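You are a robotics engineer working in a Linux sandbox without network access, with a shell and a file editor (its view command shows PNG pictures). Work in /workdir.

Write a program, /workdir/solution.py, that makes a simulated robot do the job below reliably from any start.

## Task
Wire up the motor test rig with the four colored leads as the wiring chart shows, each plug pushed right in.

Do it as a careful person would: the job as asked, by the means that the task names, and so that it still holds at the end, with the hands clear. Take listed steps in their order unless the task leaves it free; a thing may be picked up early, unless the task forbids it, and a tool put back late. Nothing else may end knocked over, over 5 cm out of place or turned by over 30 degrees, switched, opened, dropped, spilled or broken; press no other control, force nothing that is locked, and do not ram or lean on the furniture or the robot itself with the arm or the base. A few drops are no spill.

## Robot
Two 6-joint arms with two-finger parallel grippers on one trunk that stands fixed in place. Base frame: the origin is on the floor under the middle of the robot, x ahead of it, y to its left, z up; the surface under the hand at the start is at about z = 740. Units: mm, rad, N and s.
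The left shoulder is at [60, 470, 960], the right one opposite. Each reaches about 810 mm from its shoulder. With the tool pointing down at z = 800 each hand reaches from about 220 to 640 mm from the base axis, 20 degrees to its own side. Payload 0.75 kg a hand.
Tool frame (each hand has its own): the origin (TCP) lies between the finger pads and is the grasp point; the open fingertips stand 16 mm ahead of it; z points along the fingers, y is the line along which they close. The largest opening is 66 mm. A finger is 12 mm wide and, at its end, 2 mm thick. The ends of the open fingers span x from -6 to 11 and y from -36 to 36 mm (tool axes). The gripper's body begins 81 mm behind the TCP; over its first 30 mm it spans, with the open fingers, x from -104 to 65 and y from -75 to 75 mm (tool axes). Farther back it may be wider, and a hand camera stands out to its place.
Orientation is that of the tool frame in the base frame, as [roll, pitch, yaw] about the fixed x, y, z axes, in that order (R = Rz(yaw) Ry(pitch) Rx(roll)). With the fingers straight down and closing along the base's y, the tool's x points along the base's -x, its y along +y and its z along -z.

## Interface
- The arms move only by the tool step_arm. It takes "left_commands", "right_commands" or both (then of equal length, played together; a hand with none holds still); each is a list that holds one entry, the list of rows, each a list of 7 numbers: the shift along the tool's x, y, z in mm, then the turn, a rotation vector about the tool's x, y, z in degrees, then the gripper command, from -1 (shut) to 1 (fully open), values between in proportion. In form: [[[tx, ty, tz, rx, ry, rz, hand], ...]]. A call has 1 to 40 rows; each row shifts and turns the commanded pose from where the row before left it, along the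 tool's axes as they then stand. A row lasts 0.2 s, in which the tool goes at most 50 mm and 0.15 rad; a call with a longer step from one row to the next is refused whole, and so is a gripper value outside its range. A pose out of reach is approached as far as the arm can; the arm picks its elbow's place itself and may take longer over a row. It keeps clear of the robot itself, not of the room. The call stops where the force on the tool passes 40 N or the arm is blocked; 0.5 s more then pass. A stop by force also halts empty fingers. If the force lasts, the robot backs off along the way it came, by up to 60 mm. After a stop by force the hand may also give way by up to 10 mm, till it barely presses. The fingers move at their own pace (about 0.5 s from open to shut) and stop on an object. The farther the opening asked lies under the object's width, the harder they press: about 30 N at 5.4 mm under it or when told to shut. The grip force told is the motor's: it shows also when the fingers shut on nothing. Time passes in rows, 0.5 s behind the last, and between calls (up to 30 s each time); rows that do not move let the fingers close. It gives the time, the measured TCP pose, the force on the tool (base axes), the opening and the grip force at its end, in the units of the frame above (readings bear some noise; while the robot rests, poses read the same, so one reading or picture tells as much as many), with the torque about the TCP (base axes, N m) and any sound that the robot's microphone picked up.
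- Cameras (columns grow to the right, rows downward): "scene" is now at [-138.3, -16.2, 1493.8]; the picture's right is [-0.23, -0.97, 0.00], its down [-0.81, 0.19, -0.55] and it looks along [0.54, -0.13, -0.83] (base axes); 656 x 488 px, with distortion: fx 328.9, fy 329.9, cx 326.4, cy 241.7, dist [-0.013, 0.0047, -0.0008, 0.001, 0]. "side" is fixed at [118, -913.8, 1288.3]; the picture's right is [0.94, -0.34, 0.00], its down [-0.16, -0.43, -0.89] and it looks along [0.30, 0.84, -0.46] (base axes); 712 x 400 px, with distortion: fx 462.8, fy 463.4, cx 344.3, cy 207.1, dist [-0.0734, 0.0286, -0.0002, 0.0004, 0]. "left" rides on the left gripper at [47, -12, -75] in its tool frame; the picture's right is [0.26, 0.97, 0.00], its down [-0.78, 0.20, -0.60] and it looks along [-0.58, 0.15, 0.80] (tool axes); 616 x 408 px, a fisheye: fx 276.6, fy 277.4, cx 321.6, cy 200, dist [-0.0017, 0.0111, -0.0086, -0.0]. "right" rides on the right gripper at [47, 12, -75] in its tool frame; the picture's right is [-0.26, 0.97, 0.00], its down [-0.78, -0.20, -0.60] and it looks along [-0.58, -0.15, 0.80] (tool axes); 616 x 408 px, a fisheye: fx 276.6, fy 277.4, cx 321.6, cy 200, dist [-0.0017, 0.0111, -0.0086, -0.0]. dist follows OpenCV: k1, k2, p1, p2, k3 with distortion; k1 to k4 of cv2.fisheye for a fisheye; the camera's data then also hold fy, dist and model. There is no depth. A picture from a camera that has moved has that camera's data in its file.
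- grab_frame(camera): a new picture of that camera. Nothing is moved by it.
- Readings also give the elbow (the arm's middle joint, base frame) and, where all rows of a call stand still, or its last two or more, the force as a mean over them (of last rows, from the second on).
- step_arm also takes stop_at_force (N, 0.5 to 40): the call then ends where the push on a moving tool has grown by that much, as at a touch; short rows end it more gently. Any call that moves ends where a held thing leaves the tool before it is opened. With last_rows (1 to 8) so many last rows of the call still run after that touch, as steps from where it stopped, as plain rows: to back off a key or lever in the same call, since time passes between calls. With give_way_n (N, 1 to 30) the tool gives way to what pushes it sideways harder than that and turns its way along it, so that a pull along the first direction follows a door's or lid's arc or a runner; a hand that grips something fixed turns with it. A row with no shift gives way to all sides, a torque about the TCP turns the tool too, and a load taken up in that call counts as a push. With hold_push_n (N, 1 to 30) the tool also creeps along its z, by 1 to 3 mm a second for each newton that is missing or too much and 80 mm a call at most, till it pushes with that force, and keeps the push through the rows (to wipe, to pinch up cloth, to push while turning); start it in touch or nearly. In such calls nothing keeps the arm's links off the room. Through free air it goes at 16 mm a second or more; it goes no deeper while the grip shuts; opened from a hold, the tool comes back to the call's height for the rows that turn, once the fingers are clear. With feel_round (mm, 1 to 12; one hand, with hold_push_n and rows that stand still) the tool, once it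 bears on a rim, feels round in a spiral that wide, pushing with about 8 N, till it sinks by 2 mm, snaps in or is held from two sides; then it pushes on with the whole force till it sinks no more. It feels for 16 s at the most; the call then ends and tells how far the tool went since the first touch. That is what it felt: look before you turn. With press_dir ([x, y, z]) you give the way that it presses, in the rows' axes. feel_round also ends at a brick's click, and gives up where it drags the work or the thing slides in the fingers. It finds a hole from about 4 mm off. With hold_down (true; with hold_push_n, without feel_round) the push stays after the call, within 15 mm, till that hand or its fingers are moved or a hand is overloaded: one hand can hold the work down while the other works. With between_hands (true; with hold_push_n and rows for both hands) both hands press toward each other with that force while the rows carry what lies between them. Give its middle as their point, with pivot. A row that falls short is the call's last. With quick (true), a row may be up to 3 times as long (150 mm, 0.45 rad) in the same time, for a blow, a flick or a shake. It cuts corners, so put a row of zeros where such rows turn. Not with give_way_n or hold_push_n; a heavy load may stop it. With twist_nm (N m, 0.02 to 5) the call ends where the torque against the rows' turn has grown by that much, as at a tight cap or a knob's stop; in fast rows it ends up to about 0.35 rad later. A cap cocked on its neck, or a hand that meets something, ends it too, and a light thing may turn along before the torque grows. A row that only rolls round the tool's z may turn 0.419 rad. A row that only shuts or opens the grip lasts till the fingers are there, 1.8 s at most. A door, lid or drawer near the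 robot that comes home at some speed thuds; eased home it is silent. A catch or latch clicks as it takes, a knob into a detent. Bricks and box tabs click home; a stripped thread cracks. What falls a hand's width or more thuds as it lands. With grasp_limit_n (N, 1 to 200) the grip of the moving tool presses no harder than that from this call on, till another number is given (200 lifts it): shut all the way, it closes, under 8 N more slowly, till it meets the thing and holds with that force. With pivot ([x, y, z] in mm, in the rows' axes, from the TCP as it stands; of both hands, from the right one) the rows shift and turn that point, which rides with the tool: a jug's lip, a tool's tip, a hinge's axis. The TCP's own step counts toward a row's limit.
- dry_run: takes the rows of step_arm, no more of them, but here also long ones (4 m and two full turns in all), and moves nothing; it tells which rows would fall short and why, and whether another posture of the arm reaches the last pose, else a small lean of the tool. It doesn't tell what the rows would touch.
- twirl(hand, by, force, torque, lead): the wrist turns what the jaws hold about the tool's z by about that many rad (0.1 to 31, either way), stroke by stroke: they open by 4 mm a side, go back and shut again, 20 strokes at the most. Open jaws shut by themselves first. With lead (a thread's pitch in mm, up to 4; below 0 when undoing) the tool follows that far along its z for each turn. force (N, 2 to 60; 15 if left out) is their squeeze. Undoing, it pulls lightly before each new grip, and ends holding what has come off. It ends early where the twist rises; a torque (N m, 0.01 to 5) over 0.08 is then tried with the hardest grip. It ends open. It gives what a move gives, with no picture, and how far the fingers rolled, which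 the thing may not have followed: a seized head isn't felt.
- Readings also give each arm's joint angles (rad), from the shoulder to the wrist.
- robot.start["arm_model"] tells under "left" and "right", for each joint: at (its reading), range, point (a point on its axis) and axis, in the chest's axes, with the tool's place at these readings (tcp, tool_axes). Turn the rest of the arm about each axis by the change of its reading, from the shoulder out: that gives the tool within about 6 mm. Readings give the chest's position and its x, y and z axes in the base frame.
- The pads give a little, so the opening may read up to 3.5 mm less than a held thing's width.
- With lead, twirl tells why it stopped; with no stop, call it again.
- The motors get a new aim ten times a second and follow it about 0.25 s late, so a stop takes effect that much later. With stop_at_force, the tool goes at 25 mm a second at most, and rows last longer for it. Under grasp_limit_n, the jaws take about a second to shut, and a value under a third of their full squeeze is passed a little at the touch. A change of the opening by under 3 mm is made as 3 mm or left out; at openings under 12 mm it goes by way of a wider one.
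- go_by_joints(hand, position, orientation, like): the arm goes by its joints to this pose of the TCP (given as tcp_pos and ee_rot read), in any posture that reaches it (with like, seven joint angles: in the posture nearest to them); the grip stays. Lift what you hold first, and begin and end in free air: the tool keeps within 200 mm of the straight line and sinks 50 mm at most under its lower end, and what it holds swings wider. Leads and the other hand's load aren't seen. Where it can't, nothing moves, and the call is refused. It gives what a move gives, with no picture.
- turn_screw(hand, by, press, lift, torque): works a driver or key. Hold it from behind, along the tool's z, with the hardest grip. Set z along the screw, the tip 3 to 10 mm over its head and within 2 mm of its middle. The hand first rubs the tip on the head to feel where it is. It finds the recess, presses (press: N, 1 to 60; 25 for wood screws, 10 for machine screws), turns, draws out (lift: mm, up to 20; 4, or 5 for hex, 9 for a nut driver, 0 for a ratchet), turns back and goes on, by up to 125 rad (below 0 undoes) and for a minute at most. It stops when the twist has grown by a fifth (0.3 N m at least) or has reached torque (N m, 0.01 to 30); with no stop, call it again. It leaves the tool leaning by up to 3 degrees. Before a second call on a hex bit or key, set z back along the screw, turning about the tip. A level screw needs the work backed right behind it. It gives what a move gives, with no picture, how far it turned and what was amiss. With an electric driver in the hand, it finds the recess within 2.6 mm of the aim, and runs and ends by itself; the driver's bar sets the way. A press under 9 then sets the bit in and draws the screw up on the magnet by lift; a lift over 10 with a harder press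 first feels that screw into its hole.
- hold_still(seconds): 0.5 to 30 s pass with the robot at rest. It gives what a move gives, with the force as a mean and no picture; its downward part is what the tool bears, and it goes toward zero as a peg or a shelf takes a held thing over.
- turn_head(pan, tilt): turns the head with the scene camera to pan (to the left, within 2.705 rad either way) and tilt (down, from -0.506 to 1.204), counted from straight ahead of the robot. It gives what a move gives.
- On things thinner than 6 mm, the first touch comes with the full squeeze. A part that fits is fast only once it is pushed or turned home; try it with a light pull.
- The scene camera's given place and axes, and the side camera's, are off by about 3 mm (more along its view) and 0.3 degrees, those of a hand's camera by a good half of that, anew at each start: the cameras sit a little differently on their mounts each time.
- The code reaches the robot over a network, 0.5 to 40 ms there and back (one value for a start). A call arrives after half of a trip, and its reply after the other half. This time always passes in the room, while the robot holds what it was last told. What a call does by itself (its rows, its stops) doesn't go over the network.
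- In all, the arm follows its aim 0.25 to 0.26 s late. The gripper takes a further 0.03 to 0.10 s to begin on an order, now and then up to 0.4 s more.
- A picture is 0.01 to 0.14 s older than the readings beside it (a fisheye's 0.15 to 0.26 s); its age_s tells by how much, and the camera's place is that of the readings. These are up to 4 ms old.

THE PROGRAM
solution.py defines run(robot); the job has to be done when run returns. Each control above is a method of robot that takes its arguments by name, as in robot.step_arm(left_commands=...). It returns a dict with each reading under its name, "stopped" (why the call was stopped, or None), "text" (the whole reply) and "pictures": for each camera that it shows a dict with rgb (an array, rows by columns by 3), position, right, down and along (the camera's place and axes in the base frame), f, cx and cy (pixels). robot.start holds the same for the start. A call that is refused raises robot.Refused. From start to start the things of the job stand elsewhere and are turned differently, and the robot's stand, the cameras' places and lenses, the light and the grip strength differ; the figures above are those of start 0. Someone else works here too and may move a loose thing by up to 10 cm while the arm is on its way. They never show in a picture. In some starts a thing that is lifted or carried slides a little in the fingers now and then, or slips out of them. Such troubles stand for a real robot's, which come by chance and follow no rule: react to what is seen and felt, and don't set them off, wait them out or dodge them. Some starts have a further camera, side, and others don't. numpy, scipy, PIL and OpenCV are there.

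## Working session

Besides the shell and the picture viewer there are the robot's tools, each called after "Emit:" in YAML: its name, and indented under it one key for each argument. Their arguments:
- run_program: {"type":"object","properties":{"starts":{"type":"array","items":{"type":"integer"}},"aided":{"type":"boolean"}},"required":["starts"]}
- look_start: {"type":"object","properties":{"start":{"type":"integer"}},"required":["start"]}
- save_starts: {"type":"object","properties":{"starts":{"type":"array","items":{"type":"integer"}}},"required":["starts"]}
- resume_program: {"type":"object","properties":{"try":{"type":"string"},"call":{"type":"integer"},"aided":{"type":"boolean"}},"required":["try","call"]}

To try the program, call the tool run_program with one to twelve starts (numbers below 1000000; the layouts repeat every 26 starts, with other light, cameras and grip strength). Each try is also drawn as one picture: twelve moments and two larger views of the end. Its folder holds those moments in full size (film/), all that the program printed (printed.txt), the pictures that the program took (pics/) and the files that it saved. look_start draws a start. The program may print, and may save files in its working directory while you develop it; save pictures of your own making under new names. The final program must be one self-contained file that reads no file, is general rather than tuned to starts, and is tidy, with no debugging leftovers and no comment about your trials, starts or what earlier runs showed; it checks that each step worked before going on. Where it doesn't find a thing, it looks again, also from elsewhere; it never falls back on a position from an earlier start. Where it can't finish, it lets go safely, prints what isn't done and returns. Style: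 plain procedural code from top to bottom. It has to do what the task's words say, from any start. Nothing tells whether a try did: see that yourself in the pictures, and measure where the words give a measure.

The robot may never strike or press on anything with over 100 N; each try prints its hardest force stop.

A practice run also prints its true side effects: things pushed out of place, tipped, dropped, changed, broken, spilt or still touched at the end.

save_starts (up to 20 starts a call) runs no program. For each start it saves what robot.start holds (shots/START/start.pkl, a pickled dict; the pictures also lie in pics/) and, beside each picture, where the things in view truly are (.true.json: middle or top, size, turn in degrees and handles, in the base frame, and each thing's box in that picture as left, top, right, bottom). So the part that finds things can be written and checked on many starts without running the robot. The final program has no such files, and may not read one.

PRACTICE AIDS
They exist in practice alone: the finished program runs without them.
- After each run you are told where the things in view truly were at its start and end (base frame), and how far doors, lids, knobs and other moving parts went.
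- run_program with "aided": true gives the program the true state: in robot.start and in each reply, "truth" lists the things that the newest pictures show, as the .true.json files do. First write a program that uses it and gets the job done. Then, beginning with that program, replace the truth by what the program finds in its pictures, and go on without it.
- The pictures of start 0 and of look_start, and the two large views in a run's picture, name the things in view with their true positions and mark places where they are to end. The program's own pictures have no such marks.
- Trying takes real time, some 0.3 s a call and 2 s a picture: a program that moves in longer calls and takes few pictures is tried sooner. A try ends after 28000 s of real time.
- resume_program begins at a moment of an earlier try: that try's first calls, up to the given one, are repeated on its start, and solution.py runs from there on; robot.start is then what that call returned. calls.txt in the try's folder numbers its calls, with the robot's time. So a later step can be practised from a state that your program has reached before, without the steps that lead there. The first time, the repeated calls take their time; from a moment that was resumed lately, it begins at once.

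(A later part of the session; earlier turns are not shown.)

```bash
cd /workdir && cat src/a_base.py src/b_arm.py
```

```text
"""Wires up the motor test rig as its wiring chart shows.

The head camera reads the chart and finds the three boxes and the loose plugs. Each plug is
taken by the hand that reaches it, or laid down for the other hand, aimed at its socket with
the hand's camera and pushed straight in till it snaps. Units: mm, rad and N.
"""
import functools
import itertools
from collections import Counter
from types import SimpleNamespace
import pickle  #D

import cv2
import numpy as np
from scipy.ndimage import gaussian_filter1d
from scipy.sparse.csgraph import dijkstra
from scipy.spatial import cKDTree
from scipy.spatial.transform import Rotation
np.set_printoptions(precision=1, suppress=True, linewidth=200)  #D
LOG, TAG, NUDGES = [], [None], []  #D

TABLE = 740.0
UP = np.array([0, 0, 1.0])
HANDS = {'left': 1, 'right': -1}
OTHER = {'left': 'right', 'right': 'left'}

# Weights of red, green and blue under which a thing is brighter than what surrounds it.
BRIGHT = np.array([0.3, 0.5, 0.2])
PALE = np.array([0, 0.5, 0.5])
TINT = {'red': np.array([0.7, -0.7, 0]), 'blue': np.array([-0.6, 0, 0.6]),
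        'yellow': np.array([0.6, 0, -0.6]), 'black': -BRIGHT}
# By what shares a thin cable changes the mat's red, green and blue.
SHADE = {'red': np.array([0.05, -0.32, -0.34]), 'blue': np.array([-0.43, -0.34, -0.09]),
         'yellow': np.array([0.24, 0.04, -0.18]), 'black': np.array([-0.45, -0.42, -0.45])}

# A box's frame lies at the foot of the middle of its face: x into the box, y left, z up.
# The sockets are listed from left to right, as on the chart: y, radius and tint of the disc.
BOXES = {
    'supply': dict(half=65, foot=-0.5, top=108.8, height=112,
                   sockets={'-': (22, 9.9, -BRIGHT), '+': (-22, 9.45, TINT['red'])}),
    'controller': dict(half=100, foot=1.0, top=82.2, height=98,
                       sockets={'IN+': (72, 9.45, TINT['red']), 'IN-': (28, 9.9, -BRIGHT),
                                'OUT A': (-28, 9.3, BRIGHT), 'OUT B': (-72, 9.3, BRIGHT)}),
    'motor': dict(half=65, foot=2.6, top=70.6, height=132,
                  sockets={'M1': (22, 9.4, PALE), 'M2': (-22, 9.4, PALE)}),
}
BOX_DEPTH = 130
SOCKET_HEIGHT = 40.0
SOCKETS = [(box, label) for box in BOXES for label in BOXES[box]['sockets']]

# A plug's frame lies in the middle of its square body, with x along the pin.
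PLUG_HALF = 5.5
PLUG_FRONT = 15.0
PIN = 18.0
PIN_TIP = np.array([33.3, 0, -1.1])   # where the tip is in a held plug as the hand's camera measures it
LEAD = 305.0     # from plug to plug
# Shapes seen from above, as pairs of patches: a weight, the rear and front, the near and far side.
PLUG_SHAPE = ((1, -14, 14, -9, 5.5), (-0.5, -22, 20, 9, 13), (-0.4, 19, 30, -9, 6),
              (0.3, -36, -17, -9, 2.5), (-0.2, -40, -22, 5, 9))
CABLE_SHAPE = ((1, -13, 13, -9, 2), (-1, -16, 16, 5, 10))

# The edges of a finger that its hand's camera sees, from the pad: two ends and the outward direction.
FINGER_EDGES = np.array([[(9.55, 4.15, 11.6), (14.55, 14.85, -13.1), (1, 1, 0)],
                         [(6.7, 0, 16.1), (0.3, -0.1, 15.95), (0, -1, 0)],
                         [(-2.9, 0.45, 10.4), (-14.45, 3.65, -21.4), (0, -1, 0)]])

JOINT_STIFFNESS = np.array([148, 230, 350, 65, 200, 10.0])   # N m per rad
# By how much each joint's command leads it once it moves backward or forward, with the arm drawn in.
JOINT_LEAD = np.array([[-3, 7.5, -6.5, -2, -5, -2], [3, 18.5, 6.5, 2, 1, 2]]) * 1e-3
LEAD_SPREAD = np.array([1.5, 7, 3, 2, 2, 2]) * 1e-3
TRUNK = (170, 875)   # how far forward and up the robot's own body reaches
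HEEL = np.array([9, 0, 16.0])   # the edge of the fingertips that is lowest when they tilt forward
OPEN = 26.0      # opening of the fingers around a plug
HELD = 10.0      # opening read with a plug between the fingers
HOVER = 115.0    # distance from which a plug is first looked at
OVER_SOCKET = np.array([-50, 0, 125.0])   # place of the hand from which it sees a box's face


# ---------------------------------------------------------------- geometry

def rot(vector):
    return Rotation.from_rotvec(vector).as_matrix()


def rot_y(angle):
    c, s = np.cos(angle), np.sin(angle)
    return np.array([[c, 0, s], [0, 1, 0], [-s, 0, c]])


def rot_z(angle):
    c, s = np.cos(angle), np.sin(angle)
    return np.array([[c, -s, 0], [s, c, 0], [0, 0, 1]])


def rotvec(R):
    return Rotation.from_matrix(R).as_rotvec()


def heading_of(R):
    return np.arctan2(R[1, 0], R[0, 0])


def wrap(angle):
    return (angle + np.pi) % (2 * np.pi) - np.pi


def unit(v):
    return v / (np.linalg.norm(v, axis=-1, keepdims=True) + 1e-9)


def ramp(value, low, high):
    return np.clip((value - low) / (high - low), 0, 1)


def grid(xs, ys, zs):
    return np.array(list(itertools.product(xs, ys, zs)), float)


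def tool_axes(heading, tilt, roll=0.0):
    """Fingers down, then tilted forward, rolled about the forward line and turned to heading."""
    c, s = np.cos(roll), np.sin(roll)
    return rot_z(heading) @ np.array([[1, 0, 0], [0, c, -s], [0, s, c]]) @ rot_y(np.pi - tilt)


def tool_angles(R):
    heading, roll, pitch = Rotation.from_matrix(R @ rot_y(np.pi)).as_euler('ZXY')
    return np.array([heading, -pitch, roll])


def socket_offset(socket):
    return np.array([0, BOXES[socket[0]]['sockets'][socket[1]][0], SOCKET_HEIGHT])


def socket_pose(rig, socket):
    p, R = rig.boxes[socket[0]]
    return p + R @ socket_offset(socket), R


def free_sockets(rig, colour):
    return [socket for socket in rig.wiring[colour] if socket not in rig.filled]


def blocks_of(rig):
    """The boxes, the supply's knob and the plugs that are in: a box's name and two corners in its frame."""
    blocks = [(name, (0, -b['half'], 0), (BOX_DEPTH, b['half'], b['height'])) for name, b in BOXES.items()]
    blocks.append(('supply', (-12, -52, 80), (0, -28, 104)))
    return blocks + [(s[0], socket_offset(s) - (45, 6, 6), socket_offset(s) + (0, 6, 6)) for s in rig.filled]


def finger_points(opening, side):
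    """Points on the outline of one finger, in the tool's frame."""
    points = []
    for up in np.linspace(0, 96, 9):
        wide = min(5 + 0.38 * up, 27)
        inner, outer = opening / 2 + 0.11 * up, opening / 2 + min(2 + 0.5 * up, 30)
        points += [grid([2.5 - wide, 2.5, 2.5 + wide], [side * inner], [17 - up]),
                   grid([2.5 - 0.7 * wide, 2.5, 2.5 + 0.7 * wide], [side * outer], [17 - up])]
    return np.vstack(points)


HAND_POINTS = np.vstack([
    finger_points(OPEN, 1), finger_points(OPEN, -1),
    grid([-30, 30], np.linspace(-75, 75, 9), [-81]),
    grid(np.linspace(-115, -40, 5), [-22, 0, 22], [-85]),
    grid([45, 65], [-22, 0, 22], [-65])])
WRIST_POINTS = np.vstack([
    grid([-30, 30], np.linspace(-75, 75, 7), [-110]),
    grid(np.linspace(-115, -40, 4), [-22, 22], [-140]),
    grid([-30, 30], [-30, 30], [-140, -170, -200, -230])])
HAND_CORNERS = np.vstack([grid([-30, 30], [-75, 75], [-85]), grid([65], [-22, 22], [-85])])
HAND_AND_PLUG_POINTS = np.vstack([HAND_POINTS, grid([-34, -20, 25], [0], [12, 34])])


# ---------------------------------------------------------------- the arms

def make_arm(start, hand):
    model = start['arm_model'][hand]
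    points = np.array(model['point'] + [model['tcp']]) @ np.array(start['chest axes'])
    shoulder, elbow, wrist, tcp = points[[1, 3, 5, 7]] + start['chest position']
    return SimpleNamespace(
        shoulder=shoulder, links=np.linalg.norm([elbow - shoulder, wrist - elbow, tcp - wrist], axis=1),
        lead=JOINT_LEAD.copy(), command=None, camera=None, grip=1.0, parked=False)


def joints_for(arm, p, R):
    """Waist, shoulder, elbow, forearm roll, wrist pitch and wrist roll for a pose of the tool."""
    upper, fore, tool = arm.links
    w = p - tool * R[:, 2] - arm.shoulder
    waist = np.arctan2(w[1], w[0])
    elbow = np.arccos(np.clip((w @ w - upper ** 2 - fore ** 2) / (2 * upper * fore), -1, 1))
    shoulder = (np.arctan2(np.hypot(w[0], w[1]), w[2])
                - np.arctan2(fore * np.sin(elbow), upper + fore * np.cos(elbow)))
    M = (rot_z(waist) @ rot_y(shoulder + elbow)).T @ R
    return np.array([waist, shoulder, elbow, np.arctan2(M[1, 2], M[0, 2]),
                     np.arccos(np.clip(M[2, 2], -1, 1)), np.arctan2(M[2, 1], -M[2, 0])])


def pose_for(arm, q):
    upper = rot_z(q[0]) @ rot_y(q[1])
    fore = upper @ rot_y(q[2])
    tool = fore @ rot_z(q[3]) @ rot_y(q[4]) @ rot_z(q[5])
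    return arm.shoulder + arm.links @ np.array([upper[:, 2], fore[:, 2], tool[:, 2]]), tool


def leads_at(arm, q):
    """The joints' leads in a posture: the shoulder's sag and friction grow as the arm reaches out."""
    out = arm.links[:2] @ np.sin([q[1], q[1] + q[2]])
    return arm.lead - np.outer([87e-6 * out, 17e-6 * out], np.eye(6)[1])


def spring_for(arm, q, force):
    """By how much the joints' commands have to be wound up for a force at the tool."""
    levers = np.array([pose_for(arm, q + d)[0] - pose_for(arm, q)[0] for d in 1e-5 * np.eye(6)]) * 100
    return levers @ force / JOINT_STIFFNESS


def pressing(arm, p, R, force):
    """The command with which the tool, held at this pose, presses with about this force."""
    q = joints_for(arm, p, R)
    leads, spring = leads_at(arm, q), spring_for(arm, q, force)
    return pose_for(arm, q + spring + np.clip(np.mean(leads, 0) + spring, *leads))


def leeway(arm, p, R):
    """How far a pose is from the arm's limits, its singular postures and the trunk; below 0 it won't do."""
    q = joints_for(arm, p, R)
    reach = np.linalg.norm(p - arm.links[2] * R[:, 2] - arm.shoulder)
    off_trunk = ((p + HAND_CORNERS @ R.T)[:, ::2] - TRUNK).max(1).min()
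    return min((arm.links[0] + arm.links[1] - 14 - reach) / 100, (reach - 190) / 100, off_trunk / 100,
               1.35 - q[1], q[4] - 0.2, 2.0 - q[4], 1.6 - abs(q[3]), 2.9 - abs(q[5]))


def clearance(rig, p, R, points=HAND_POINTS):
    """Distance from the hand to the things of the rig and to the chart behind it."""
    blocks = blocks_of(rig) + [('controller', (210, -250, 0), (400, 250, 400))]
    placed = points @ R.T + p
    local = {name: (placed - at) @ axes for name, (at, axes) in rig.boxes.items()}
    least = np.inf
    for name, low, high in blocks:
        out = np.maximum(low - local[name], local[name] - high)
        inside = np.minimum(out.max(1), 0)
        least = min(least, (np.linalg.norm(np.maximum(out, 0), axis=1) + inside).min())
    return least


def body_of(arm, p, R):
    """Points on the hand, the wrist and the forearm for a pose of the tool."""
    q = joints_for(arm, p, R)
    fore = rot_z(q[0]) @ rot_y(q[1] + q[2])
    forearm = grid([-25, 25], [-25, 25], np.linspace(0, -arm.links[1], 8)) @ fore.T - arm.links[2] * R[:, 2]
    return p + np.vstack([np.vstack([HAND_POINTS, WRIST_POINTS]) @ R.T, forearm])


def measured(bot, hand):
    return (np.array(bot.reply[hand + '_tcp_pos'], float),
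            Rotation.from_euler('xyz', bot.reply[hand + '_ee_rot']).as_matrix())


def force_on(bot, hand):
    return np.array(bot.reply.get(hand + '_mean force', bot.reply[hand + '_contact_force']))


def holds_plug(bot, hand):
    return bot.arms[hand].grip < -0.9 and bot.reply[hand + '_opening'] > HELD - 3


def note(bot, reply):
    bot.reply = reply
    bot.snaps += 'snap' in reply['text']
    bot.pops += 'pop' in reply['text']


def send(bot, hand, poses, still=0, step=35.0, **options):
    """Commands the tool through the poses, then rests; False if the robot stopped on the way."""
    arm = bot.arms[hand]
    arm.parked = False
    track = [arm.command]
    for p, R in poses:
        p0, R0 = track[-1]
        turn = rotvec(R0.T @ R)
        n = int(np.ceil(max(np.linalg.norm(p - p0) / step, np.linalg.norm(turn) / 0.13, 0.5)))
        track += [(p0 + (p - p0) * i / n, R0 @ rot(turn * i / n)) for i in range(1, n + 1)]
    track += [track[-1]] * still
    for first in range(0, len(track) - 1, 40):
        part = track[first:first + 41]
        rows = [np.r_[(p - p0) @ R0, np.degrees(rotvec(R0.T @ R)), arm.grip].tolist()
                for (p0, R0), (p, R) in zip(part, part[1:])]
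        note(bot, bot.robot.step_arm(**{hand + '_commands': [rows]}, **options))
        arm.command = part[-1]
        extra = [l for l in bot.reply['text'].split('\n') if not l.startswith(('left', 'right', 'chest', 'head ', 't:', 'stops so'))]  #D
        if extra: print('   !', hand, round(bot.reply['t']), [e[:200] for e in extra])  #D
        if bot.reply['stopped']:
            arm.command = measured(bot, hand)
            return False
    return True


def set_fingers(bot, hand, opening):
    bot.arms[hand].grip = opening / 33 - 1
    return send(bot, hand, [], still=4)


def nudge(bot, hand, p, R, free=True, still=0):
    """A short, exact move: each joint's command leads by what its friction takes, as learnt in free air."""
    arm = bot.arms[hand]
    now, goal = joints_for(arm, *measured(bot, hand)), joints_for(arm, p, R)
    way, (low, high) = wrap(goal - now), leads_at(arm, goal)
    resting = np.clip(wrap(joints_for(arm, *arm.command) - now), 0.85 * low + 0.15 * high, 0.15 * low + 0.85 * high)
    lead = np.where(way > 0.001, high, np.where(way < -0.001, low, resting))
    done = send(bot, hand, [pose_for(arm, goal + lead)], still, step=20)
    if done and free:
        short = wrap(goal - joints_for(arm, *measured(bot, hand)))
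        usual = np.clip(short, -0.015, 0.015)
        change = arm.lead - JOINT_LEAD + usual * (np.abs(way) > 0.001) * np.where([way < 0, way > 0], 0.75, 0.5)
        bias = np.clip(np.mean(change, 0), -0.016, 0.016)
        spread = np.clip((change[1] - change[0]) / 2, -LEAD_SPREAD, LEAD_SPREAD)
        arm.lead = JOINT_LEAD + bias + np.outer([-1, 1], spread)
        # What friction can't explain is a command that the robot has cut short at the end of its reach.
        arm.command = pose_for(arm, goal + lead - (short - usual) - (np.mean(change, 0) - bias))
    NUDGES.append((hand, free, way, wrap(goal - joints_for(arm, *measured(bot, hand))), measured(bot, hand)[0] - p, arm.lead - JOINT_LEAD))  #D
    return done


def settle(bot, hand, p, R, within=1.5, tries=3):
    for _ in range(tries):
        if not nudge(bot, hand, p, R):
            return False
        miss = np.linalg.norm(measured(bot, hand)[0] - p)
        if miss < within:
            break
    return miss < 12


def touch_down(bot, hand, p, R, doubt):
    """Lowers the fingertips till they touch, which is expected within doubt of p."""
    if not (settle(bot, hand, p + (doubt + 4) * UP, R, 2) and nudge(bot, hand, p + doubt * UP, R, still=2)):
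        return False
    bearing = min(force_on(bot, hand)[2], 5)
    for height in np.arange(doubt - 2.5, -doubt - 4, -2.5):
        if not nudge(bot, hand, p + height * UP, R, free=False, still=2):
            return False
        if measured(bot, hand)[0][2] > p[2] + height + 1.2 and force_on(bot, hand)[2] > bearing + 3:
            break
    print('   down', measured(bot, hand)[0] - p, height, force_on(bot, hand), round(bearing, 1))  #D
    return True


def press_through(bot, hand, poses, force):
    """Leads the tool through close-set poses while it presses with a force."""
    arm = bot.arms[hand]
    track = np.array([joints_for(arm, *pose) for pose in poses])
    low, high = leads_at(arm, track[0])
    leads = (high + low) / 2 + (high - low) / 2 * np.tanh(np.diff(track, axis=0) / 0.0006)
    aims = track + np.vstack([leads[:1], leads]) + spring_for(arm, track[0], force)
    return send(bot, hand, [pose_for(arm, aim) for aim in aims], step=45)


def path_through(stations):
    """Close-set poses through stations given as x, y, z, heading, tilt and roll."""
    poses = []
    for a, b in zip(stations, stations[1:]):
        n = int(np.ceil(max(np.linalg.norm((b - a)[:3]) / 32, np.linalg.norm((b - a)[3:]) / 0.11) - 0.01))
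        poses += [(s[:3], tool_axes(*s[3:])) for s in np.linspace(a, b, n + 1)[1:]]
    return poses


def travel(bot, rig, hand, p, R):
    """Goes to a pose in free air by the lowest way that keeps off the boxes and the arm's limits."""
    arm = bot.arms[hand]
    points = HAND_AND_PLUG_POINTS if holds_plug(bot, hand) else HAND_POINTS
    other = cKDTree(body_of(bot.arms[OTHER[hand]], *measured(bot, OTHER[hand])))

    def station(p, R):
        angles, waist = tool_angles(R), joints_for(arm, p, R)[0]
        return np.r_[p, waist + wrap(angles[0] - waist), angles[1:]]

    def margin(p, R):
        apart = other.query(body_of(arm, p, R))[0].min()
        return min(leeway(arm, p, R) + 0.05, (clearance(rig, p, R, points) - 18) / 100, (apart - 50) / 100)

    begin, end = station(*arm.command), station(p, R)
    enough = min(0, margin(*arm.command), margin(p, R)) - 0.01
    best = None
    for height, tilt in itertools.product((85, 130, 185, 240), (None, 0.15, 0.0, 0.4)):
        over = np.array([begin, end])
        over[:, 2] = np.maximum(over[:, 2], TABLE + height)
        middle = [] if tilt is None else [np.r_[np.mean(over, 0)[:4], tilt, 0]]
        poses = path_through([begin, over[0], *middle, over[1], end]) or [(p, R)]
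        worst = min(margin(*pose) for pose in poses)
        if best is None or worst > best[0]:
            best = worst, poses
        if worst >= enough:
            break
    if best[0] < enough or height > 130 or tilt is not None: print('   path', hand, round(best[0], 2), round(enough, 2), height, tilt)  #D
    return send(bot, hand, best[1])


def park(bot, rig, hand):
    """Takes the hand out of the head camera's view and out of the other hand's way."""
    arm = bot.arms[hand]
    if arm.parked:
        return
    pose = np.array([290, 430 * HANDS[hand], 1000.0]), tool_axes(0, 0.1)
    if rig.boxes:
        arm.parked = travel(bot, rig, hand, *pose)
    else:
        arm.parked = send(bot, hand, [pose], step=45)
```

```bash
cd /workdir && cat src/c_see.py
```

```text
# ---------------------------------------------------------------- pictures

def look(bot, camera):
    """A picture taken at rest, with the camera's pose and the part that no finger hides."""
    note(bot, bot.robot.hold_still(seconds=0.5))
    picture = bot.robot.grab_frame(camera=camera)['pictures'][camera]
    LOG.append(dict(camera=camera, picture=picture, reply={k: v for k, v in bot.reply.items() if k not in ('pictures', 'text')}, tag=TAG[0], mount=bot.arms[camera].camera if camera in HANDS else None))  #D
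    return make_view(bot, camera, picture)


def make_view(bot, camera, picture):
    u, _, v = np.linalg.svd(np.array([picture['right'], picture['down'], picture['along']]).T)
    view = dict(picture, R=u @ v, p=np.array(picture['position'], float),
                image=picture['rgb'].astype(np.float32))
    view['clear'] = np.pad(np.ones(np.array(view['image'].shape[:2]) - 6, np.float32), 3)
    if camera in HANDS:
        rows, columns = np.indices(view['clear'].shape)
        view['clear'][np.hypot(columns - view['cx'], rows - view['cy']) > 295] = 0
        view['tool'] = p, R = measured(bot, camera)
        mount = bot.arms[camera].camera
        if mount:
            view['p'], view['R'] = p + R @ mount[0], R @ mount[1]
        for side in (1, -1):
            hide(view, p + finger_points(bot.reply[camera + '_opening'], side) @ R.T)
    return view


def hide(view, points):
    """Leaves out of the picture what a thing with these corners hides."""
    cv2.fillConvexPoly(view['clear'], cv2.convexHull(np.round(project(view, points)).astype(np.int32)), 0)


def project(view, points):
    x, y, z = np.moveaxis((points - view['p']) @ view['R'], -1, 0)
    k = view['dist']
    if view['model'] == 'fisheye':
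        r = np.hypot(x, y) + 1e-9
        angle = np.arctan2(r, z)
        t = np.minimum(angle * angle, 2)
        scale = angle * (1 + t * (k[0] + t * (k[1] + t * (k[2] + t * k[3])))) / r
        u, v = x * scale, y * scale
    else:
        a, b = x / z, y / z
        r = a * a + b * b
        scale = 1 + r * (k[0] + r * (k[1] + r * k[4]))
        u = a * scale + 2 * k[2] * a * b + k[3] * (r + 2 * a * a)
        v = b * scale + k[2] * (r + 2 * b * b) + 2 * k[3] * a * b
    return np.stack([view['f'] * u + view['cx'], view['fy'] * v + view['cy']], -1)


def sample(image, pixels, mode=cv2.INTER_LINEAR):
    pixels = pixels.astype(np.float32)
    return cv2.remap(image, pixels[..., 0], pixels[..., 1], mode, borderMode=cv2.BORDER_REPLICATE)


# An outline is an array with a row for each point on it: the point, the edge's direction,
# the outward direction and the tint of the inside.

def line(a, b, outward, tint, step=4.0):
    a, b = np.array(a, float), np.array(b, float)
    n = int(np.linalg.norm(b - a) / step) + 1
    return np.hstack([np.linspace(a, b, n), np.tile(np.r_[unit(b - a), outward, tint], (n, 1))])


def ring(middle, radius, tint, n):
    angle = np.arange(n) * 2 * np.pi / n
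    outward = np.stack([0 * angle, np.cos(angle), np.sin(angle)], 1)
    return np.hstack([middle + radius * outward, np.cross([1, 0, 0], outward), outward,
                      np.tile(tint, (n, 1))])


def outline_pixels(view, outline, p, R):
    points = outline[:, :3] @ R.T + p
    pixels = project(view, points)
    along = unit(project(view, points + outline[:, 3:6] @ R.T) - pixels)
    normal = np.stack([-along[:, 1], along[:, 0]], 1)
    outward = project(view, points + outline[:, 6:9] @ R.T) - pixels
    return pixels, normal * np.sign(np.sum(normal * outward, 1))[:, None]


def best_shift(view, outline, p, R, shifts, blur, soft, masked=True):
    """The shift with which the outline meets the picture's edges best: score and new place."""
    if blur not in view:
        image = cv2.GaussianBlur(view['image'], (0, 0), blur)
        view[blur] = [cv2.Sobel(image, -1, dx, 1 - dx, scale=blur / 8) for dx in (1, 0)]
    normal = outline_pixels(view, outline, p, R)[1]
    pixels = project(view, (outline[:, :3] @ R.T + p)[:, None] + shifts)
    a, b = (np.einsum('ijk,ik->ij', sample(slope, pixels), outline[:, 9:]) for slope in view[blur])
    match = -(a * normal[:, :1] + b * normal[:, 1:]) / np.sqrt(a * a + b * b + soft ** 2)
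    scores = np.mean(match * sample(view['clear'], pixels) if masked else match, 0)
    return scores.max(), p + shifts[np.argmax(scores)]


def edge_offsets(view, outline, pixels, normal, reach):
    """For each point of the outline, the way to the nearest strong edge and a weight for it."""
    way = np.arange(-reach - 3, reach + 3.01, 0.25)
    strip = sample(view['image'], pixels[:, None] + way[:, None] * normal[:, None], cv2.INTER_CUBIC)
    profile = np.einsum('ijk,ik->ij', strip, outline[:, 9:])
    fall, way = -4 * gaussian_filter1d(profile, 3, axis=1, order=1)[:, 12:-12], way[12:-12]
    rows, last = np.arange(len(fall)), len(way) - 1
    k = np.argmax(fall * np.exp(-0.5 * (way / reach) ** 2), 1)
    for _ in range(4):
        k = np.clip(k, 1, last - 1)
        k = k + np.argmax([fall[rows, k + d] for d in (-1, 0, 1)], 0) - 1
    found = (k > 0) & (k < last)
    k = np.clip(k, 1, last - 1)
    a, b, c = (fall[rows, k + d] for d in (-1, 0, 1))
    peak = np.clip(0.5 * (a - c) / np.minimum(a - 2 * b + c, -1e-6), -1, 1)
    return way[k] + 0.25 * peak, found * ramp(b, 1, 3)


def fit_outline(view, outline, place, sigma, reaches, masked=True):
    """Moves an outline onto the picture's edges.

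    place(x) gives the pose for the free values x, which are expected within sigma of zero.
    Returns the pose and the share of the visible outline that lies on an edge.
    """
    sigma = np.array(sigma, float)
    x = np.zeros(len(sigma))

    def miss(x):
        p, R = place(x)
        return np.sum((project(view, outline[:, :3] @ R.T + p) - goal) * normal, 1)

    for reach in reaches:
        pixels, normal = outline_pixels(view, outline, *place(x))
        offsets, weight = edge_offsets(view, outline, pixels, normal, reach)
        seen = sample(view['clear'], pixels[None])[0] if masked else np.ones(len(pixels))
        goal = pixels + offsets[:, None] * normal
        for _ in range(4):
            r = miss(x)
            slopes = np.stack([(miss(x + d) - r) * 1e3 for d in np.diag(sigma * 1e-3)], 1)
            w = seen * weight / (1 + (4 * r / reach) ** 2) ** 2
            x -= sigma * np.linalg.solve(slopes.T @ (slopes * w[:, None]) + np.eye(len(x)),
                                         slopes.T @ (w * r) + x / sigma)
    view.setdefault('dbg', []).append(dict(u=pixels, w0=seen * weight, r=miss(x)))  #D
    return (*place(x), np.sum(seen * weight * (np.abs(miss(x)) < 1)) / max(seen.sum(), len(seen) / 3))


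def camera_mount(bot, hand, picture):
    """The pose of a hand's camera in the tool's frame, measured on the open fingers."""
    view = make_view(bot, hand, picture)
    tcp, T = view['tool']
    pad = np.array([0, bot.reply[hand + '_opening'] / 2, 0])
    outline = np.vstack([line((a + pad) * side, (b + pad) * side, outward * side, -BRIGHT, 1.2)
                         for a, b, outward in FINGER_EDGES for side in ([1, 1, 1], [1, -1, 1])])
    fits = []
    for depth in (-4, 0, 4):
        shifts = grid(range(-6, 7), range(-6, 7), [depth]) @ view['R'].T
        start = best_shift(view, outline, tcp, T, shifts, 2.0, 6, masked=False)[1]
        fits.append(fit_outline(view, outline, lambda x: (start + T @ x, T), [3, 3, 3], [5, 3, 2, 1.5], masked=False))
    p, _, share = max(fits, key=lambda fit: fit[2])
    print('mount', hand, (view['p'] - p) @ T, round(share, 2))  #D
    return (view['p'] - (p if share > 0.6 else tcp)) @ T, T.T @ view['R']


# ---------------------------------------------------------------- boxes and sockets

def box_outline(name, with_lid=False):
    box = BOXES[name]
    half, foot, top = box['half'] - 6, box['foot'], box['top']
    parts = [ring((0, y, SOCKET_HEIGHT), radius, tint, 24) for y, radius, tint in box['sockets'].values()]
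    parts += [line((0, -half, foot), (0, half, foot), -UP, -np.array([0, 0.6, 0.4])),
              line((0, -half, top), (0, half, top), UP, -BRIGHT)]
    if name == 'supply':   # its display
        parts += [line((0, -10, 76.1), (0, 51, 76.1), -UP, -BRIGHT),
                  line((0, -10, 101.5), (0, 51, 101.5), UP, -BRIGHT),
                  line((0, 54.1, 80), (0, 54.1, 98), (0, 1, 0), -BRIGHT),
                  line((0, -13.7, 80), (0, -13.7, 98), (0, -1, 0), -BRIGHT)]
    if with_lid:
        tint = np.array([0.5, 0, -0.5] if name == 'motor' else [0.4, -0.1, 0.5])
        parts += [line((6, side * box['half'], top), (BOX_DEPTH - 6, side * box['half'], top),
                       (0, side, 0), tint) for side in (1, -1)]
    return np.vstack(parts)


def box_from_above(view, name, known=None):
    """Finds a box in the head camera's picture, near its known pose or on the whole table."""
    outline = box_outline(name, with_lid=True)
    if known:
        middle, headings = known[0], [heading_of(known[1])]
        shifts = grid(range(-12, 13, 3), range(-12, 13, 3), [0])
    else:
        middle, headings = np.array([520, 0, TABLE]), np.radians(range(-50, 51, 10))
        shifts = grid(range(-180, 181, 4), range(-480, 481, 4), [0])
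    found = [(*best_shift(view, outline[::3], middle, rot_z(a), shifts, 1.2, 4), a) for a in headings]
    _, p, heading = max(found, key=lambda f: f[0])
    return fit_outline(view, outline, lambda x: (p + [x[0], x[1], 0], rot_z(heading + x[2])),
                       [10, 10, 0.2], [4, 3, 2, 1.5, 1.5])


def box_from_hand(view, name, p, R, filled):
    """Finds a box's face in a hand camera's picture, near the given pose."""
    outline, middle = box_outline(name), SOCKET_HEIGHT * UP
    for socket in filled:
        if socket[0] == name:   # its plug hides the lower part of the disc
            outline = outline[np.linalg.norm(outline[:, :3] - socket_offset(socket) + 9 * UP, axis=1) > 11]
    shifts = grid(range(-24, 25, 6), range(-24, 25, 3), range(-24, 25, 3)) @ R.T

    def place(start, x):
        Q = rot(x[3:]) @ start[1]
        return start[0] + (start[1] - Q) @ middle + x[:3], Q

    turned = [place((p, R), np.r_[0, 0, 0, R @ turn]) for turn in grid((-0.07, 0, 0.07), [0], (-0.07, 0, 0.07))]
    starts = [(*best_shift(view, outline[::2], *pose, shifts, 2.0, 2), pose[1]) for pose in turned]
    fits = [fit_outline(view, outline, lambda x: place(start[1:], x), [15, 15, 15, 0.06, 0.06, 0.06],
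                        [8, 6, 4, 3, 2, 1.5, 1.5]) for start in sorted(starts, key=lambda start: -start[0])[:4]]
    view['dbg'] = [view['dbg'][np.argmax([fit[2] for fit in fits]) - 4]]  #D
    return max(fits, key=lambda fit: fit[2])


def socket_from_hand(view, socket, p, R, plug, span):
    """Finds a socket beyond a plug, within span of p; the box's edges tell its distance."""
    hide_plug(view, *plug)
    _, radius, tint = BOXES[socket[0]]['sockets'][socket[1]]
    disc = np.vstack([ring(np.zeros(3), radius, 2 * tint, 48), ring(np.zeros(3), 2.2, -BRIGHT, 20)])
    across = np.arange(-span, span + 0.1, 0.5)
    p = best_shift(view, disc, p, R, grid([0], across, across) @ R.T, 1.0, 4, masked=False)[1]
    top = BOXES[socket[0]]['top'] - SOCKET_HEIGHT
    face = box_outline(socket[0]) - np.r_[socket_offset(socket), np.zeros(9)]
    face = np.vstack([disc, face[np.linalg.norm(face[:, :3], axis=1) > 12],
                      line((0, -12, top), (0, 12, top), UP, -BRIGHT, 1)])
    sight = np.outer(np.arange(-1.5 * span, 1.5 * span + 0.1), unit(p - view['p']))
    p = best_shift(view, face, p, R, sight, 1.5, 3)[1]
    p, R, _ = fit_outline(view, face, lambda x: (p + x[:3], rot(x[3:]) @ R),
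                          [4, 4, 4, 0.015, 0.015, 0.015], [5, 4, 3, 2, 1.5, 1.5])
    return fit_outline(view, disc, lambda x: (p + R[:, 1:] @ x, R), [1, 1], [3, 2, 1.5, 1.5])


# ---------------------------------------------------------------- plugs

def top_view(view, xs, ys, height):
    """The picture laid on a level plane: the places, their colours and which of them are seen."""
    places = np.stack(np.meshgrid(xs, ys, [height], indexing='ij'), -1)[:, :, 0]
    pixels = project(view, places)
    colours = sample(view['image'], pixels, cv2.INTER_CUBIC).clip(0, 255)
    return places, colours, sample(view['clear'], pixels) > 0.5


def colour_maps(colours, seen, step):
    """How much each place looks like each colour of lead, and like the green mat."""
    green = seen & (colours[..., 1] > 1.04 * colours[..., 0]) & (colours[..., 1] > 0.9 * colours[..., 2])
    green &= colours[..., 1] > 50
    mat = np.median(colours[green], 0) if green.sum() > 50 else np.array([130, 165, 140.0])
    r, g, b = np.moveaxis(np.log((colours + 10) / (mat + 10)), -1, 0).astype(np.float32)
    maps = {'red': ramp(r - np.maximum(g, b), 0.3, 1.0) * ramp(g - b, 0.5, 0.25),
            'yellow': ramp(g - b, 0.15, 0.65) * ramp(r - b, 0.3, 0.7),
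            'blue': ramp(b - np.maximum(r, g), 0.15, 0.6) * ramp(b - r, 0.35, 0.8)}
    light = np.maximum(np.maximum(r, g), b)
    disc = cv2.getStructuringElement(cv2.MORPH_ELLIPSE, (int(22 / step) | 1,) * 2)
    dip = cv2.morphologyEx(light, cv2.MORPH_BLACKHAT, disc)
    coloured = np.max(list(maps.values()), 0)
    maps['black'] = ramp(dip, 0.2, 0.7) * ramp(light, -0.3, -0.6) * ramp(coloured, 0.6, 0.2)
    maps['mat'] = (np.hypot(r - g, b - g) < 0.1) & (light > -0.7)
    return {name: (m * seen).astype(np.float32) for name, m in maps.items()}


def cable_maps(colours, seen, step):
    """Like colour_maps, but for things as thin as a cable: they are told from what surrounds them."""
    colours = np.where(seen[..., None], colours, np.median(colours[seen], 0) if seen.any() else 0)
    around = cv2.medianBlur(colours.astype(np.uint8), int(36 / step) | 1)
    change = (colours - around) / (around + 10.0)
    shades = np.array(list(SHADE.values()))
    alike = unit(cv2.GaussianBlur(change, (0, 0), 1.5)) @ unit(shades).T
    strength = ramp(change @ shades.T / np.sum(shades ** 2, 1), 0.35, 0.75) * ramp(alike, 0.7, 0.85)
    strength *= alike == alike.max(-1, keepdims=True)
    return dict(zip(SHADE, np.moveaxis(strength, -1, 0).astype(np.float32)))


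def shape_kernel(shape, heading, step):
    x, y = np.meshgrid(*[np.arange(-int(44 / step), int(44 / step) + 1) * step] * 2, indexing='ij')
    along = x * np.cos(heading) + y * np.sin(heading)
    aside = np.abs(y * np.cos(heading) - x * np.sin(heading))
    kernel = 0
    for weight, back, front, near, far in shape:
        patch = (ramp(np.minimum(along - back, front - along), -step / 2, step / 2)
                 * ramp(np.minimum(aside - near, far - aside), -step / 2, step / 2))
        kernel = kernel + weight * patch / patch.sum()
    return kernel.astype(np.float32)


def best_spots(places, likeness, shape, count, penalty):
    """The best places for a shape in a colour map: score, place and heading."""
    step, headings = places[1, 0, 0] - places[0, 0, 0], np.radians(range(-180, 180, 10))
    scores = np.array([cv2.filter2D(likeness, -1, shape_kernel(shape, a, step), borderType=cv2.BORDER_CONSTANT)
                       for a in headings])
    best, spots = scores.max(0) - penalty, []
    for _ in range(count):
        i, j = np.unravel_index(np.argmax(best), best.shape)
        heading = headings[np.argmax(scores[:, i, j])]
        spots.append(SimpleNamespace(score=best[i, j], p=places[i, j], heading=heading, cell=(i, j)))
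        local = (places - places[i, j]) @ rot_z(heading)
        best[(np.abs(local[..., 0] + 8) < 38) & (np.abs(local[..., 1]) < 10)] = -9
    return spots


def spots_near(view, colour, shape, expected, span, count):
    """The best places for a shape around the expected one, with the line of sight and the cable behind and ahead."""
    near, steps = expected.p, np.arange(-span - 55, span + 55, 1.0)
    places, colours, seen = top_view(view, near[0] + steps, near[1] + steps, near[2])
    likeness = colour_maps(colours, seen, 1.0)[colour]
    spots = best_spots(places, likeness, shape, count, 0.3 * np.linalg.norm(places - near, axis=-1) / span)
    for spot in spots:
        spot.sight = (spot.p - view['p']) / (spot.p - view['p'])[2]
        angles = spot.heading + np.linspace(-0.35, 0.35, 29)
        fan = np.multiply.outer(range(37, 54, 4), np.stack([np.sin(angles), np.cos(angles)], 1))
        spot.tails = [sample(likeness, spot.cell[::-1] + side * fan).max(1).mean() for side in (-1, 1)]
    return spots


def cable_on_table(view, colour, expected, span):
    """Finds the stretch of cable of this colour that best suits the expected one; None if there is none."""
    spots = spots_near(view, colour, CABLE_SHAPE, expected, span, 2)
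    for spot in spots:
        spot.heading = expected.heading + wrap(2 * (spot.heading - expected.heading)) / 2
    print('   cable', colour, ['%s %.0f s%.2f' % (f.p, np.degrees(f.heading), f.score) for f in spots])  #D
    return next((spot for spot in spots if spot.score > 0.3 and abs(spot.heading - expected.heading) < 0.8), None)


def plug_outline(eye, colour, held=False):
    """A plug's outline without its pin, in its own frame, as seen from an eye above it."""
    tint, axes, rounding = TINT[colour], np.eye(3), 1.4
    core = np.array([PLUG_FRONT, 5.3, 5.3]) - rounding

    def edge(axis, signs, start, end):
        corner = core * signs
        out = unit(np.cross(axes[axis], eye - corner))
        out *= np.sign(out @ signs)
        middle = corner + rounding * out
        return line(middle + start * axes[axis], middle + end * axes[axis], out, tint, 0.9)

    near = 1 if eye[1] > 0 else -1
    low = -1 if abs(eye[1]) > PLUG_HALF else 1
    parts = [edge(0, (0, -near, 1), 1, 12.5), edge(0, (0, near, 1 if held else low), 1, 12.5),
             edge(1, (1, 0, -1 if eye[0] > PLUG_FRONT else 1), -3.3, 3.3)]
    if eye[0] < -PLUG_FRONT:
        parts += [edge(2, (-1, -near, 0), -1, 3), edge(0, (0, near, low), -13, -10)]
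    if held:
        parts += [parts[2], edge(1, (-1, 0, -1), 2.5 * near, 3.9 * near)] * 2
    aside, ahead = unit(np.cross(axes[0], eye)), axes[0]
    for out in (aside, -aside):
        parts.append(line(-20 * ahead + 3.3 * out, -25 * ahead + 2.6 * out, out, tint, 1))
    outline = np.vstack(parts)
    if held and colour != 'black':   # its rear lies in the hand's shadow
        outline[outline[:, 0] < -12, 9:] -= BRIGHT
    return outline


def plug_on_table(view, colour, expected, span):
    """Finds the loose plug of this colour that best suits the expected one; None if there is none."""
    found = []
    for spot in spots_near(view, colour, PLUG_SHAPE, expected, span, 2):
        sight = spot.sight
        for heading, tail in zip((spot.heading, spot.heading + np.pi), spot.tails):
            outline = plug_outline((view['p'] - spot.p) @ rot_z(heading), colour)

            def place(x):
                return spot.p + [x[0], x[1], 0] + x[2] * sight, rot_z(heading + x[3]) @ rot([x[4], x[5], 0])

            p, R, share = fit_outline(view, outline, place, [5, 5, span / 5, 0.2, 0.05, 0.03], [6, 4, 3, 2, 2, 1.5])
            merit = spot.score + share + 0.7 * tail + 5 / span * np.cos(heading - expected.heading)
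            if spot.score > 0.45 and share > 0.4 and tail > max(spot.tails) - 0.45:
                found.append(SimpleNamespace(p=p, heading=heading_of(R), sight=sight, merit=merit, share=share))
    print('   table', colour, ['%s %.0f m%.2f s%.2f' % (f.p, np.degrees(f.heading), f.merit, f.share) for f in found])  #D
    return max(found, key=lambda plug: plug.merit, default=None)


def hide_plug(view, p, R, margin=0.0):
    for xs, half in (((-PLUG_FRONT - margin, PLUG_FRONT + margin), PLUG_HALF), ((PLUG_FRONT, PLUG_FRONT + PIN - 1), 1.9)):
        hide(view, p + grid(xs, *[(-half - margin, half + margin)] * 2) @ R.T)


def cable_in_the_way(looks, colours, tilt):
    """How much cable two views of a plug, each with the plug as seen in it, show where the fingers will close."""
    along, aside, height = grid(range(-16, 5), np.arange(-16, 16, 0.5), range(-2, 40, 3)).T
    space = np.stack([along * (1 + height / 60) - np.tan(tilt) * height, aside, height], 1)
    cable = True
    for view, plug in looks:
        R = rot_z(plug.heading)
        maps = colour_maps(view['image'], cv2.erode(view['clear'], np.ones((7, 7))) > 0, 0.5)
        maps['black'] *= view['image'].max(-1) < 0.23 * np.median(view['image'][..., 1][maps['mat'] > 0])
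        hide_plug(view, plug.p, R, 1.2)
        hide(view, plug.p + grid((-34, -15), (-5.5, 5.5), (-5.5, 5.5)) @ R.T)
        foreign = (np.max([maps[colour] for colour in colours], 0) * view['clear'] > 0.8).astype(np.uint8)
        foreign = cv2.morphologyEx(foreign, cv2.MORPH_OPEN, np.ones((4, 4)))
        view['foreign'] = foreign  #D
        pixels = project(view, plug.p + space @ R.T)
        cable &= sample(foreign, pixels.reshape(-1, 14, 2)).ravel() > 0
    return len(np.unique(pixels[cable] // 3, axis=0))


def plug_in_hand(view, colour, held):
    """The held plug's pose in the tool's frame, and how well it is seen."""
    tcp, T = view['tool']
    last, found = tcp + T @ held[0], []
    for pitch in np.radians(range(-20, 13, 4)):
        R = T @ held[1] @ rot_y(pitch)
        outline = plug_outline((view['p'] - last) @ R, colour, held=True)
        shifts = grid(np.arange(-7, 7.1, 0.5), np.arange(-2, 2.1, 0.5), [0]) @ R.T
        score, p = best_shift(view, outline, last, R, shifts, 1.0, 2, masked=False)
        found.append((score - 0.1 * abs(pitch), p, R, outline))
    _, p, R, outline = max(found, key=lambda f: f[0])
    p, R, share = fit_outline(view, outline, lambda x: (p + R @ x[:3], R @ rot(x[3:])),
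                              [2, 2, 1, 0.02, 0.08, 0.015], [6, 4, 3, 2, 2], masked=False)
    return ((p - tcp) @ T, T.T @ R), share


def gap_at_socket(view, colour, p, R):
    """How far a plug stands out of the socket at p, and how well it is seen."""
    seat = p - PLUG_FRONT * R[:, 0]
    found = []
    for roll in np.radians(range(-30, 31, 15)):
        Q = R @ rot([roll, 0, 0])
        outline = plug_outline((view['p'] - seat) @ Q, colour)
        if colour == 'black':   # its disc is darker still
            outline[outline[:, 0] > 10, 9:] *= -1
        shifts = grid(np.arange(-18, 3, 0.5), [-1, 0, 1], [0]) @ R.T
        found.append((*best_shift(view, outline, seat, Q, shifts, 1.2, 2), Q, outline))
    _, start, Q, outline = max(found, key=lambda f: f[0])
    middle, _, share = fit_outline(view, outline, lambda x: (start + R[:, :2] @ x[:2], Q @ rot([x[2], 0, x[3]])),
                                   [3, 1, 0.1, 0.03], [3, 2, 1.5])
    return (seat - middle) @ R[:, 0], share


# ---------------------------------------------------------------- the chart

def read_chart(view, rig):
    """The two sockets of each colour of lead, or None if the picture doesn't show them."""
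    image = view['image']
    behind = project(view, rig.boxes['controller'][0] + [BOX_DEPTH, 0, 130])
    r, g, b = np.moveaxis(np.log(image + 10), -1, 0)
    orange = ((r - b > 0.7) & (r - g > 0.25) & (g - b > 0.15)).astype(np.uint8)
    orange[int(behind[1]):] = 0
    orange = cv2.morphologyEx(cv2.morphologyEx(orange, cv2.MORPH_CLOSE, np.ones((3, 3))),
                              cv2.MORPH_OPEN, np.ones((5, 5)))
    blocks = [s for s in cv2.connectedComponentsWithStats(orange)[2][1:] if s[2] > 12 and s[3] > 10]
    for left, top, wide, high, _ in sorted(blocks, key=lambda s: abs(s[0] - behind[0])):
        # The wires drop from the terminals, which stand in a row left of the orange block's end.
        first = max(int(left - 3.3 * wide), 0)
        strip = np.log(image[top + int(0.65 * high):top + int(1.7 * high), first:left + wide] + 10)
        r, g, b = np.moveaxis(strip - np.percentile(strip, 70, axis=(0, 1)), -1, 0).astype(np.float32)
        likeness = {'red': r - g - np.abs(g - b), 'blue': b - r, 'yellow': np.minimum(r, g) - b,
                    'black': -np.maximum(np.maximum(r, g), b)}
        ends = []
        for colour, m in likeness.items():
            m = np.minimum(m, cv2.morphologyEx(m, cv2.MORPH_TOPHAT, np.ones((1, int(wide / 5) | 1))))
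            upright = cv2.erode(cv2.dilate(m, np.ones((1, 2))), np.ones((int(0.4 * high), 1)), borderValue=0).max(0)
            for _ in range(2):
                column = int(np.argmax(upright))
                ends.append((column, colour, upright[column]))
                upright[max(column - 3, 0):column + 4] = 0
        ends.sort()
        print('   chart', [(c, n, round(float(s), 2)) for c, n, s in ends])  #D
        wiring = {colour: [s for s, end in zip(SOCKETS, ends) if end[1] == colour] for colour in TINT}
        spacing = np.diff([end[0] for end in ends]) / wide
        in_pairs = np.all(np.abs(spacing[::2] - 0.32) < 0.13) and spacing[3] < min(spacing[1], spacing[5])
        if in_pairs and min(end[2] for end in ends) > 0.12 and all(a[0] != b[0] for a, b in wiring.values()):
            return wiring
    return None
```

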